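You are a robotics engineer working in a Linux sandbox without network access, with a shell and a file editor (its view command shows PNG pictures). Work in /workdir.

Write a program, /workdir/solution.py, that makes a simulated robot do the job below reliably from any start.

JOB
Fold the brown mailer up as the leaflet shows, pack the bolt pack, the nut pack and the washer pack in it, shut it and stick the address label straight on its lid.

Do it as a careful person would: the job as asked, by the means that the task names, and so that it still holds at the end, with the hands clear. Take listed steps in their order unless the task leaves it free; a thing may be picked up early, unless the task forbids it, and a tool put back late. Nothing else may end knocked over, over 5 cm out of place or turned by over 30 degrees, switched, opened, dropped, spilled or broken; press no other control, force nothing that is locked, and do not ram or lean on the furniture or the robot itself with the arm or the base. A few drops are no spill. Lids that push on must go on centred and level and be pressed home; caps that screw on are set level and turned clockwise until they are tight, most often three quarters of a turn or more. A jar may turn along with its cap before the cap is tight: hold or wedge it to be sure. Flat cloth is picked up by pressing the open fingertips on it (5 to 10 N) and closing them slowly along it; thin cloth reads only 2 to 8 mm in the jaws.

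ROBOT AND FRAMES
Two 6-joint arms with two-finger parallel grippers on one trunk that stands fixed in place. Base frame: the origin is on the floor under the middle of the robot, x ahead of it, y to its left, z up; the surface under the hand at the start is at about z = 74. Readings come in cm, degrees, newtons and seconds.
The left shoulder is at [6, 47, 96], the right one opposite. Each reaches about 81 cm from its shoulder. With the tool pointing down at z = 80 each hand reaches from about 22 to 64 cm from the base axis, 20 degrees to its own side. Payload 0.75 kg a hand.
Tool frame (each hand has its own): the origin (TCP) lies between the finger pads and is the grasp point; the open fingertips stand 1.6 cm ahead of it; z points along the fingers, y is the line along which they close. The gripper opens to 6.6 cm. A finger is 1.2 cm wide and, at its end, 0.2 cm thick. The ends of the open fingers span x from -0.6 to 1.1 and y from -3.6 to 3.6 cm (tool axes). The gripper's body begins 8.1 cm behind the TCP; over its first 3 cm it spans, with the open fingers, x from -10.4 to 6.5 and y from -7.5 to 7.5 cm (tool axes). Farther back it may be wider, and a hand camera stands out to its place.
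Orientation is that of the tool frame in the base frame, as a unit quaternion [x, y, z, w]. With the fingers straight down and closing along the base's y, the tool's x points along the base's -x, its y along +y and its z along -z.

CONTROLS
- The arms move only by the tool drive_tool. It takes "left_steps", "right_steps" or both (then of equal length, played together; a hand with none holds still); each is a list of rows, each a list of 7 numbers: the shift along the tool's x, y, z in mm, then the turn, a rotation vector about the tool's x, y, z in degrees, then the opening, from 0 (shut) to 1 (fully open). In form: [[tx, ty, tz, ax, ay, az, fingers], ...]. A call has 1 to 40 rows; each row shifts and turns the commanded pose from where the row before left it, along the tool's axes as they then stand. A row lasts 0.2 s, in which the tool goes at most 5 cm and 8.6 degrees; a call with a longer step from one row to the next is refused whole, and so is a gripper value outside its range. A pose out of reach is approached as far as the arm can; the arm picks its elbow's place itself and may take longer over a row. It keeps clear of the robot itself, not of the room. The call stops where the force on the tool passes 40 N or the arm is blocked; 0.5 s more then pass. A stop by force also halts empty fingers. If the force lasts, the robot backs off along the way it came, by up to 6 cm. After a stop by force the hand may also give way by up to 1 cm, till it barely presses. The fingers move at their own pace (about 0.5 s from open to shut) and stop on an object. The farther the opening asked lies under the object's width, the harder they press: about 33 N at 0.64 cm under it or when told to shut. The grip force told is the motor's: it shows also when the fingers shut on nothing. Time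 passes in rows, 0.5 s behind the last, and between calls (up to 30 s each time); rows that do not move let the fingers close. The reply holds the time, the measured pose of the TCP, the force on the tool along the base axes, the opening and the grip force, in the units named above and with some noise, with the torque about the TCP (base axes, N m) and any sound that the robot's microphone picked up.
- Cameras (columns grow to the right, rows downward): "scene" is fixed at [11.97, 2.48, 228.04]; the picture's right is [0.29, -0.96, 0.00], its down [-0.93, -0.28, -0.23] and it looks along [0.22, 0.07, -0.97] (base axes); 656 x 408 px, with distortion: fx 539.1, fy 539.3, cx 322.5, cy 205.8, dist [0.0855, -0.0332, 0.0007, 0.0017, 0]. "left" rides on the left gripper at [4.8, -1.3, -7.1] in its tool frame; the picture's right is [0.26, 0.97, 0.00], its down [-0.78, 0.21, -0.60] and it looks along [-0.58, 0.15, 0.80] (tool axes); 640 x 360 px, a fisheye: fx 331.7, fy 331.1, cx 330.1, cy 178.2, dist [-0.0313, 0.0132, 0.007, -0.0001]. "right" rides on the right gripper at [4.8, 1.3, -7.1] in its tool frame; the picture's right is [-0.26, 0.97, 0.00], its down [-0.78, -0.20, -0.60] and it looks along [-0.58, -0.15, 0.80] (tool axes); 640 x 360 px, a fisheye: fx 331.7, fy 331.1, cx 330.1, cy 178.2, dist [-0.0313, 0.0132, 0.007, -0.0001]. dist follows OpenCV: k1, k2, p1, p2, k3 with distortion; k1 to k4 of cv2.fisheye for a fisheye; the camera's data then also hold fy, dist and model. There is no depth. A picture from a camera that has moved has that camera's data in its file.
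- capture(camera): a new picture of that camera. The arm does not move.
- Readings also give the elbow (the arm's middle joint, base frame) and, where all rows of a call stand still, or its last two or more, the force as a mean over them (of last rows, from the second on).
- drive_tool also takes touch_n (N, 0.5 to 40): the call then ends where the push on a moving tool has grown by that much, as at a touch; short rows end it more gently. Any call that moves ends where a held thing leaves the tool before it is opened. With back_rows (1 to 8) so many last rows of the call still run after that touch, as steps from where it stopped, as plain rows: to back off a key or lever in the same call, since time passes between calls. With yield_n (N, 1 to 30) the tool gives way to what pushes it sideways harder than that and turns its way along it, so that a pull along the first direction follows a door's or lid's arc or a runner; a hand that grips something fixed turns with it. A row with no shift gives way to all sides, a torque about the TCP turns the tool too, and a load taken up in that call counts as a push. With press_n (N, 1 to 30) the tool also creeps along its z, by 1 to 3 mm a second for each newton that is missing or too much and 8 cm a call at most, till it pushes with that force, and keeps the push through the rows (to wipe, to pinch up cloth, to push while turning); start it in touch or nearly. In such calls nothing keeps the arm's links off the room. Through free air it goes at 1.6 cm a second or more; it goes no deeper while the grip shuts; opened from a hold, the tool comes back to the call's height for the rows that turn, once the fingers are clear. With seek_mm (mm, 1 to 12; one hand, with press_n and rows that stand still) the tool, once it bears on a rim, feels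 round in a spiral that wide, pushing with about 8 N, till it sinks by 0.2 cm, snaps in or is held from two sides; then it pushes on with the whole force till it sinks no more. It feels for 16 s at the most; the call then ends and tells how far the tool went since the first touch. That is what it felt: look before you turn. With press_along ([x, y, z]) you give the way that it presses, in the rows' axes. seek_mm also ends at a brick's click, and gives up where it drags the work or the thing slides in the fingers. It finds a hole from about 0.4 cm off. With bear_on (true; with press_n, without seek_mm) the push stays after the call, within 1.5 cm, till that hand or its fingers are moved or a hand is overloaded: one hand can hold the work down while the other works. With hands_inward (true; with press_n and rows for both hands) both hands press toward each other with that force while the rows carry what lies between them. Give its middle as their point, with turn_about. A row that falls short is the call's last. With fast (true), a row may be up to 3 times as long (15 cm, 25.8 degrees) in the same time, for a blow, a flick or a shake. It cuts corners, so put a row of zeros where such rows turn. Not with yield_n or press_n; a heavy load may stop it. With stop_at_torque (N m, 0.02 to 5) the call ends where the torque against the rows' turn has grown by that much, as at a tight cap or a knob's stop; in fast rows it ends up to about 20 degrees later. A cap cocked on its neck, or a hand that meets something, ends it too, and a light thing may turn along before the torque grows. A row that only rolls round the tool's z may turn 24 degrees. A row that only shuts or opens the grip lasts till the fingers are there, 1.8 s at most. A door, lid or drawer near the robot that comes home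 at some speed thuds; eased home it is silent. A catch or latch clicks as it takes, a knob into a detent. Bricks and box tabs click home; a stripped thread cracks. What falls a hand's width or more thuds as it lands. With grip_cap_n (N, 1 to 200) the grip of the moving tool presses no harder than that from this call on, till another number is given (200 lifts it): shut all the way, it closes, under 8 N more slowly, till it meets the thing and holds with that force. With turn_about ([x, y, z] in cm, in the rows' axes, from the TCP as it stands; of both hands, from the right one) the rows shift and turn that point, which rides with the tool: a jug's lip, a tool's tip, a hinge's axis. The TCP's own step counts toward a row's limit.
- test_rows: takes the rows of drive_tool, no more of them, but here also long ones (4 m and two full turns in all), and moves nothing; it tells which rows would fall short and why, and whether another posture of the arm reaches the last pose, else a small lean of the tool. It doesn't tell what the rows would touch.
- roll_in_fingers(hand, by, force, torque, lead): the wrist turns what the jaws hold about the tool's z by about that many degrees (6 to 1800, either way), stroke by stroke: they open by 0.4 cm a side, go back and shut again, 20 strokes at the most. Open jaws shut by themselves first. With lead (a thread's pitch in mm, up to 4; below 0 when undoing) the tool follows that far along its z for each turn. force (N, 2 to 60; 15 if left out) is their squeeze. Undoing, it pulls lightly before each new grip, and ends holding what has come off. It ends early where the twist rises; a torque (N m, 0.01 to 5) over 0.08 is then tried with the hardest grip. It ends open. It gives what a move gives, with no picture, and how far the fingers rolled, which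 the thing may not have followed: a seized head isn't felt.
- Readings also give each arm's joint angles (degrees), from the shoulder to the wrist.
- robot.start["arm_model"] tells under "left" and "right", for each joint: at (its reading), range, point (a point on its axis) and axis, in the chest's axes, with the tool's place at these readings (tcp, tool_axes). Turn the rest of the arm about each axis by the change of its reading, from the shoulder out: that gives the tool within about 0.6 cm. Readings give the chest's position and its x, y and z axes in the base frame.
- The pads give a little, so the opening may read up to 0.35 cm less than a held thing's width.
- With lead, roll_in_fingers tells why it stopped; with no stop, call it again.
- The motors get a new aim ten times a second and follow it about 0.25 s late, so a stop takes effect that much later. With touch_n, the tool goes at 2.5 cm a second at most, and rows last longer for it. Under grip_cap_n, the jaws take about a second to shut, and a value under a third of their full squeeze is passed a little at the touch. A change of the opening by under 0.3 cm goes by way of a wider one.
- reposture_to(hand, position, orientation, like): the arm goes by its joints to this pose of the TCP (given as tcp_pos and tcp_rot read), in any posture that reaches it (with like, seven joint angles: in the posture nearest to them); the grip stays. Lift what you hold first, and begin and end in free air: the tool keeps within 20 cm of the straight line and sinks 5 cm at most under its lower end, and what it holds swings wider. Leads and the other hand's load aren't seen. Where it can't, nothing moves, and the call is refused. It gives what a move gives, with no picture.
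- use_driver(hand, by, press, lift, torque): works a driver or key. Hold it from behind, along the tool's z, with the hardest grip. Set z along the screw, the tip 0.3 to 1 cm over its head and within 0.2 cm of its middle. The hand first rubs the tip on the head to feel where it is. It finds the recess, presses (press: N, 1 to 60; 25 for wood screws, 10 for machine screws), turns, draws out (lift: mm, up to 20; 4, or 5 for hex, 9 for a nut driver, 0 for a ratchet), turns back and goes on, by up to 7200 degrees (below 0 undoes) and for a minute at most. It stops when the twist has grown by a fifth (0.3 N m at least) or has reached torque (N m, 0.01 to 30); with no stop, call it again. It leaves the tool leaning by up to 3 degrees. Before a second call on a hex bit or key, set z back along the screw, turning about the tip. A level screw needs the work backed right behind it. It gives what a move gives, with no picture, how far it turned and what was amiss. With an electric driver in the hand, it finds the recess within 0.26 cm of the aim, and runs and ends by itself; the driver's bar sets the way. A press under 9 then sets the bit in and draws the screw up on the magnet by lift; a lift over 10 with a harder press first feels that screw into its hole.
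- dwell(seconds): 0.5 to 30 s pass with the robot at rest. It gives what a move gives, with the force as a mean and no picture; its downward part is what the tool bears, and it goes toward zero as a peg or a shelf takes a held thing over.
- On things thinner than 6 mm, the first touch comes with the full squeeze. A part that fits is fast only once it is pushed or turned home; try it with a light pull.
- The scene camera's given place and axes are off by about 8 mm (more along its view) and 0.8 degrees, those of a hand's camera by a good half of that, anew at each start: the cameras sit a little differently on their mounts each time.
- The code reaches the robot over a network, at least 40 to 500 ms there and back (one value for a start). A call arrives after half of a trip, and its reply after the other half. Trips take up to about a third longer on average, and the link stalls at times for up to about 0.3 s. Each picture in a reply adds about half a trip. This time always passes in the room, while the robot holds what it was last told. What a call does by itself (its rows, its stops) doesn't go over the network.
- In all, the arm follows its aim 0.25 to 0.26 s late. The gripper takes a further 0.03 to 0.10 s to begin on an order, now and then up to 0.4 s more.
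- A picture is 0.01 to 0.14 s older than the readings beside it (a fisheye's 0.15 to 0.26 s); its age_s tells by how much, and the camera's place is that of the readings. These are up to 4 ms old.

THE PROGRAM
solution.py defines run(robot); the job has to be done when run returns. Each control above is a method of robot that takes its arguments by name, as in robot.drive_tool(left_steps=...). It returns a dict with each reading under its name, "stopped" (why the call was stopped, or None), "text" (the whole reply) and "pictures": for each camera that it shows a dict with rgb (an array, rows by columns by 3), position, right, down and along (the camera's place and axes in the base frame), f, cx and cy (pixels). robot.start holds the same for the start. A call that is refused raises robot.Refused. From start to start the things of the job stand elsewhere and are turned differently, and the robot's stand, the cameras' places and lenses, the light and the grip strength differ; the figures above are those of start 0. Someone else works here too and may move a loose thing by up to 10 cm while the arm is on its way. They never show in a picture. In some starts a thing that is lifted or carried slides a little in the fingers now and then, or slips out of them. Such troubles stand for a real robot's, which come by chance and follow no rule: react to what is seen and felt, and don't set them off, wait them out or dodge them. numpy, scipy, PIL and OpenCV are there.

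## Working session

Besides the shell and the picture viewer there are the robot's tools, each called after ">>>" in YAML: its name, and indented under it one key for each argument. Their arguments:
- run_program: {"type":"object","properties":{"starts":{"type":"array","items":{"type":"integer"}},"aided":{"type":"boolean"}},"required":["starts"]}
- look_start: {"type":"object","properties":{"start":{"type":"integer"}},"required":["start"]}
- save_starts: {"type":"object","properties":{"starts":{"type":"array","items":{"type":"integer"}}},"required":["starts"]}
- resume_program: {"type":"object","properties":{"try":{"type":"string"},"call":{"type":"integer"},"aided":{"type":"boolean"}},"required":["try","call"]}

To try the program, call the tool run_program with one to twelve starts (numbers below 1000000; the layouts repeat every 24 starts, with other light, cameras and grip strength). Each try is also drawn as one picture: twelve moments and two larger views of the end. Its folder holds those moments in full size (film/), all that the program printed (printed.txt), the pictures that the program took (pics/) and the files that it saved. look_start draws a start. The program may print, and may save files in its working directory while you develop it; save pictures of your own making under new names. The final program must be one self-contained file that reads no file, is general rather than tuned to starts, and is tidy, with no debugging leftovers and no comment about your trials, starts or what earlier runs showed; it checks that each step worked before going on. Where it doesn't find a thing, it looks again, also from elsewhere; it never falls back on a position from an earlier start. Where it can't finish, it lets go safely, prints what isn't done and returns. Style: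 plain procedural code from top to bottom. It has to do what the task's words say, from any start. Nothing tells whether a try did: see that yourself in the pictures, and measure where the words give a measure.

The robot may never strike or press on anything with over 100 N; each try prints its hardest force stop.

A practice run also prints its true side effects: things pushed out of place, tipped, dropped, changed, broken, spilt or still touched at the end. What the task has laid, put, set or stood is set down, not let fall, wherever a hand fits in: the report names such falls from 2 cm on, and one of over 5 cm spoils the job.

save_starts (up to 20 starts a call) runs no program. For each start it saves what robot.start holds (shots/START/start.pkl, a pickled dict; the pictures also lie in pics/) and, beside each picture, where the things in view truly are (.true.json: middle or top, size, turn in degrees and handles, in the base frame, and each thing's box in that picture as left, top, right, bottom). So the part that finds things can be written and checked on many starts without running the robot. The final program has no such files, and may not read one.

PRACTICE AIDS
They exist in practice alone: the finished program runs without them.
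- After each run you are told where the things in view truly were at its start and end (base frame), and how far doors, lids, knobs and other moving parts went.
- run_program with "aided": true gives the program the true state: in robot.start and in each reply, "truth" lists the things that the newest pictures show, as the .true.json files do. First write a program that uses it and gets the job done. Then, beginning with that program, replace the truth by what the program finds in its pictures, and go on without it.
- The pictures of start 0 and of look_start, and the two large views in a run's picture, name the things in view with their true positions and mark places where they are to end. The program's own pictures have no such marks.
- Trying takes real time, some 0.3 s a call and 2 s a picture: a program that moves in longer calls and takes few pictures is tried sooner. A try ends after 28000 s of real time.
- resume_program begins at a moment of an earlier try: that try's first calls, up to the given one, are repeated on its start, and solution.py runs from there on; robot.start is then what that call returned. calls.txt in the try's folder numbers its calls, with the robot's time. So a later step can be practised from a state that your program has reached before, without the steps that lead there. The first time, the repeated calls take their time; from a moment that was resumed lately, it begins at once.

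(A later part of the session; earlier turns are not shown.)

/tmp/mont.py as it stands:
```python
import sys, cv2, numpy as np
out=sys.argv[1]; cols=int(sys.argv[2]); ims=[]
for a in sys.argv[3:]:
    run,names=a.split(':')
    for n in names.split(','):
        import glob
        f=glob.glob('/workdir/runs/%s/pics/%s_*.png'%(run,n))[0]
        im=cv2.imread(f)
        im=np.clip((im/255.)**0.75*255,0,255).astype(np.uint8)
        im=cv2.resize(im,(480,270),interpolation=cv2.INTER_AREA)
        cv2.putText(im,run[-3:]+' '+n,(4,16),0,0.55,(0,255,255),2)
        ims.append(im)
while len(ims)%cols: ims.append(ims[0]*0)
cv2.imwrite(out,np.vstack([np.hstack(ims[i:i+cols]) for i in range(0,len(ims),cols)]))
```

```bash
cd /workdir; cat src/75_label.py | sed -n 38,140p; ls runs/097_start177/pics | grep png | tail -24 | tr '\n' ' '; P=$(ls runs/097_start177/pics | grep png | tail -20 | cut -c1-3 | tr '\n' ',' | sed 's/,$//'); python3 /tmp/mont.py /tmp/m.png 4 097_start177:$P; python3 - <<'E'
import cv2,glob,numpy as np
ims=[]
for s in (170,171,172,173,175,178,180,182,183,186,187):
    f=sorted(glob.glob('/workdir/runs/097_start%d/pics/*.png'%s))[-1]
    im=cv2.resize(cv2.imread(f),(480,270),interpolation=cv2.INTER_AREA); cv2.putText(im,str(s),(4,16),0,0.55,(0,255,255),2); ims.append(im)
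f=[f for f in sorted(glob.glob('/workdir/runs/097_start175/pics/*_right.png'))][-3]; ims.append(cv2.resize(cv2.imread(f),(480,270)))
cv2.imwrite('/tmp/m2.png',np.vstack([np.hstack(ims[i:i+4]) for i in (0,4,8)]))
E
```

```text
def label_in_fingers(picture):
    """How the picture shows the label shifted (across, ahead) and turned in the right hand's fingers, or None."""
    p, R = tool_pose('right')
    axes = R @ label_axes(-LABEL_DROOP).T
    quality, place = find_sheet(picture, axes, p + R @ fingertip() + (LABEL[1] / 2 - LABEL_GRIP) * axes[:, 1], LABEL)
    return np.r_[place[:2], wrap(place[2], 180)] if quality > 0.5 and np.hypot(*place[:2]) < 3.5 else None


def take_label():
    """Pinch the end of the label that overhangs the feeder and peel the label off."""
    hand, (x, y, yaw, z) = 'right', world['label']
    axes = spin(yaw * EZ)

    def pose(pitch, ahead, up, gap):
        R = axes @ label_axes(pitch)
        return np.array([x, y, z]) + axes @ [0, LABEL_GRIP - LABEL[1] / 2 + ahead, up] - R @ fingertip(), R, gap, NO_PUSH

    for pitch in (25, 30, 35, 42, 50, 60, 66):
        poses = [pose(pitch, -2.0, 1.5, 2.6), pose(pitch, -1.6, 0.1, 2.6), pose(pitch, 0, 0.1, 2.6), pose(pitch, 0, 0.3, 0.0), pose(pitch, 0.7, 3.0, 0.0),
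                 pose(pitch, 0.7, 10, 0.0)]
        if fit_postures(hand, poses):
            break
    say('pitch', pitch)
    approach(hand, poses)
    move(hand, poses[1:2], 5)
    settle(hand, 0.1)
    move(hand, poses[2:3], 3)
    settle(hand, 0.1)
    world['slip'], arms[hand]['way_back'] = np.zeros(3), [poses[5], poses[3]]
    move(hand, poses[3:4] * 5 + poses[4:5], 3)
    move(hand, poses[5:], 7)
    note('label up', hand)


def label_over_lid(height, lift=0.0, gap=0.0):
    """The pose in which the label's far edge is at its place on the lid and the fingertips are this high above the lid."""
    across, ahead, turn = world['slip']
    X, near, _ = spin(-turn * EZ) @ [-across, LABEL_GRIP - LABEL[1] / 2 - ahead, 0]
    Y = LID_MIDDLE + LABEL[1] / 2 - np.sqrt((LABEL[1] / 2 - near) ** 2 - height ** 2)
    return at(label_axes(30, turn), fingertip(), (X, Y, LID_TOP + height + lift), gap)


def label_descent():
    return [label_over_lid(height) for height in np.linspace((LABEL[1] - LABEL_GRIP) * sind(30), 0.4, 7)]


def watch_label(eye):
    """Post the left hand's camera where it leaves room for the hand with the label."""
    down = label_descent()
    return post_watcher('left', eye, [raised(down[0], 5), down[0], down[-1]])


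def fetch_label():
    """Take the label from its feeder and hold it over the lid, where the left hand's camera sees both."""
    hand = 'right'
    if not arms[hand]['way_back']:
        find_label()
        take_label()
    watch_label((-14, 3, 27))
    down = label_descent()
    approach(hand, [raised(down[0], 5), *down])
    move(hand, [raised(down[0], 1.8)], 5)
    settle(hand, 0.08)


def label_is_held():
    """Whether the label is seen in the fingers over the lid; how it sits in them is noted."""
    if np.linalg.norm(tool_pose('right')[0] - label_descent()[0][0]) > 4:
        return False
    for eye in (None, (-20, 5, 24)):
        slip = label_in_fingers(watch_label(eye) if eye else watch_mailer(look('left')))
        say('   slip', slip)
        if slip is not None:
            world['slip'] = slip
            return True
    arms['right']['way_back'] = None
    return False


def lay_label():
    """Set the label's far edge on the lid and lay the rest down after it."""
    hand, down = 'right', label_descent()
    move(hand, [raised(down[0], 1.5)], 5)
    settle(hand, 0.08)
    arms[hand]['way_back'] = None
    move(hand, down, 2.5)
    note('laid', hand)


def smooth_label():
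    """Press the label's far part on, draw the other hand's finger out from under its near end and press that on too."""
    hand, holder = 'left', 'right'
    R = pointing(hand, -10, 55, 180)

    def dab(X, Y):
        above, on = (at(R, lowest_tip(R, 0.0), (X, Y, LID_TOP + height), 0.0, -force * EZ) for height, force in ((0.7, 0), (-0.2, 5)))
        return [above, on, on, on, above]

    approach(hand, [raised(dab(0, 3.2)[0], 4), *dab(0, 3.2), *dab(0, 0)])
    move(hand, dab(0, 3.2)[:1], 6)
    settle(hand, 0.2)
619_right.png 623_left.png 632_right.png 643_right.png 668_right.png 671_right.png 675_right.png 681_left.png 690_right.png 700_right.png 723_right.png 726_right.png 729_right.png 735_left.png 744_right.png 755_right.png 778_right.png 781_right.png 784_right.png 787_right.png 790_right.png 793_right.png 797_right.png 800_right.png 
```

View /tmp/m.png

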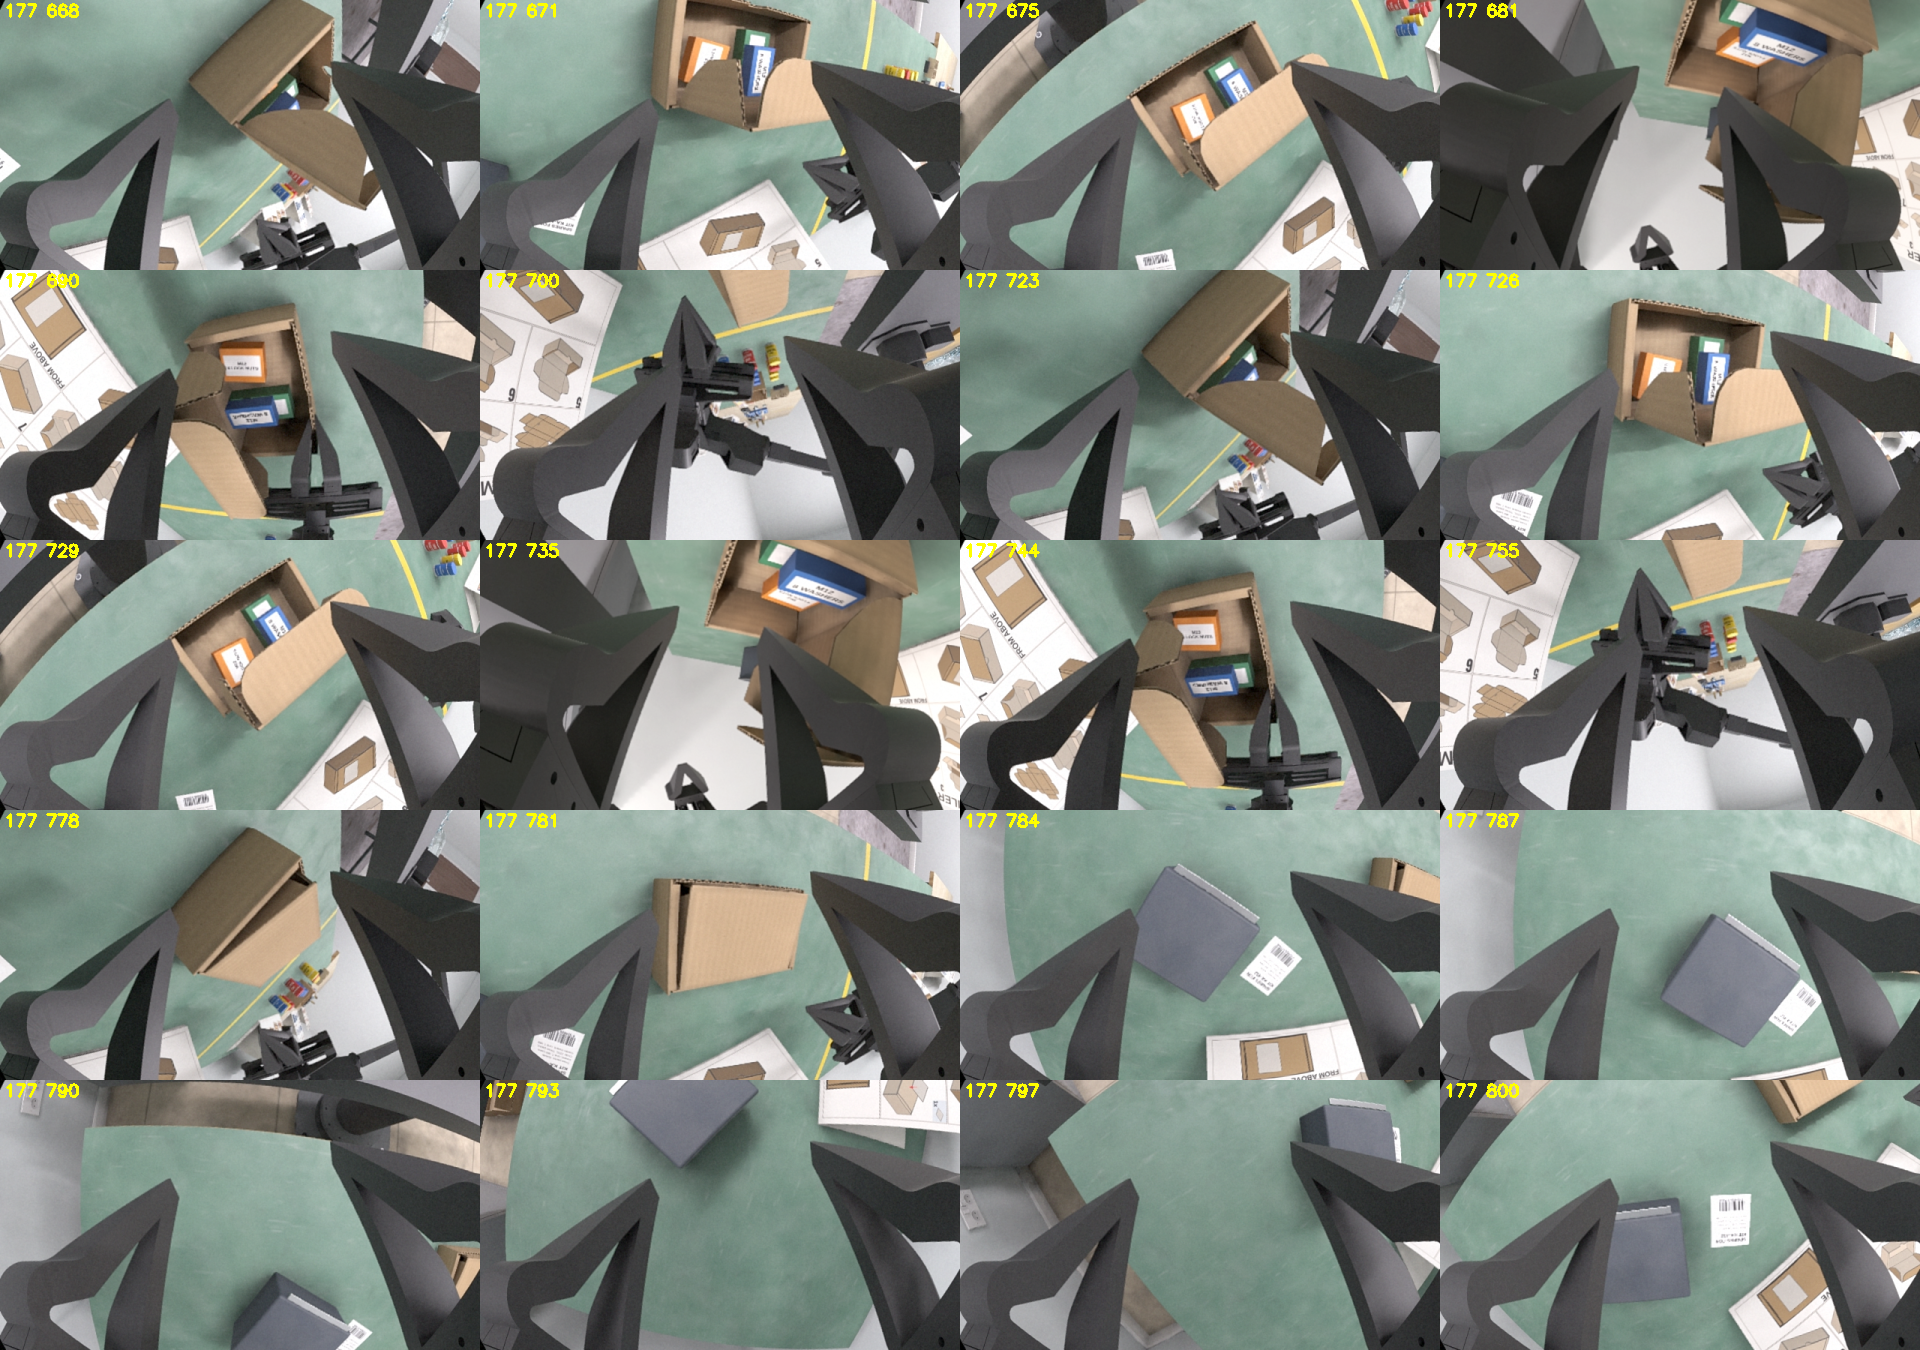

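View /tmp/m2.png

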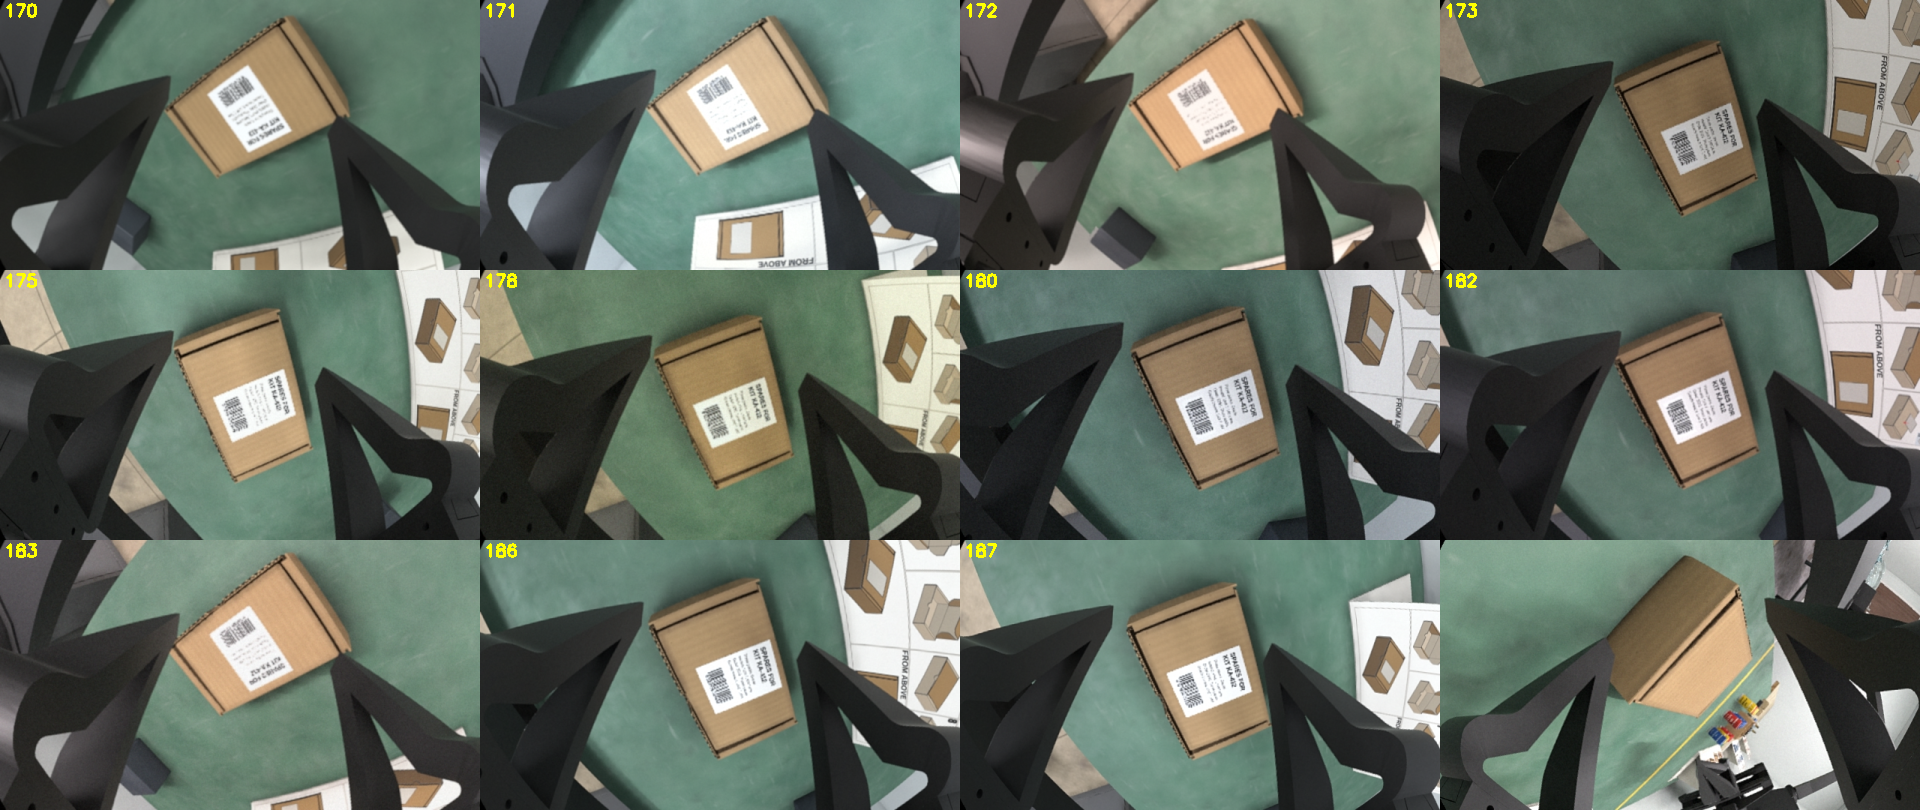

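```bash
cd /workdir; cmp solution.py runs/097_start187/solution.py && echo same; grep -nE "\bsay\(|\bnote\(|\btag\(|open\(|pickle|truth|start[0-9]" solution.py | head; grep -n "^import\|^from\|^def run" solution.py
```

```text
same
6:import re
7:from contextlib import suppress
8:from itertools import product
10:import cv2
11:import numpy as np
12:from scipy.ndimage import distance_transform_edt, map_coordinates
13:from scipy.spatial.transform import Rotation
2470:def run(robot):
```

```bash
cd /workdir && ls -l solution.py && python3 -c "import ast;t=ast.parse(open('solution.py').read());print('parses; run defined:',any(getattr(n,'name','')=='run' for n in t.body))"
```

```text
-rw-r--r-- 1 agent agent 115560 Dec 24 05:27 solution.py
parses; run defined: True
```

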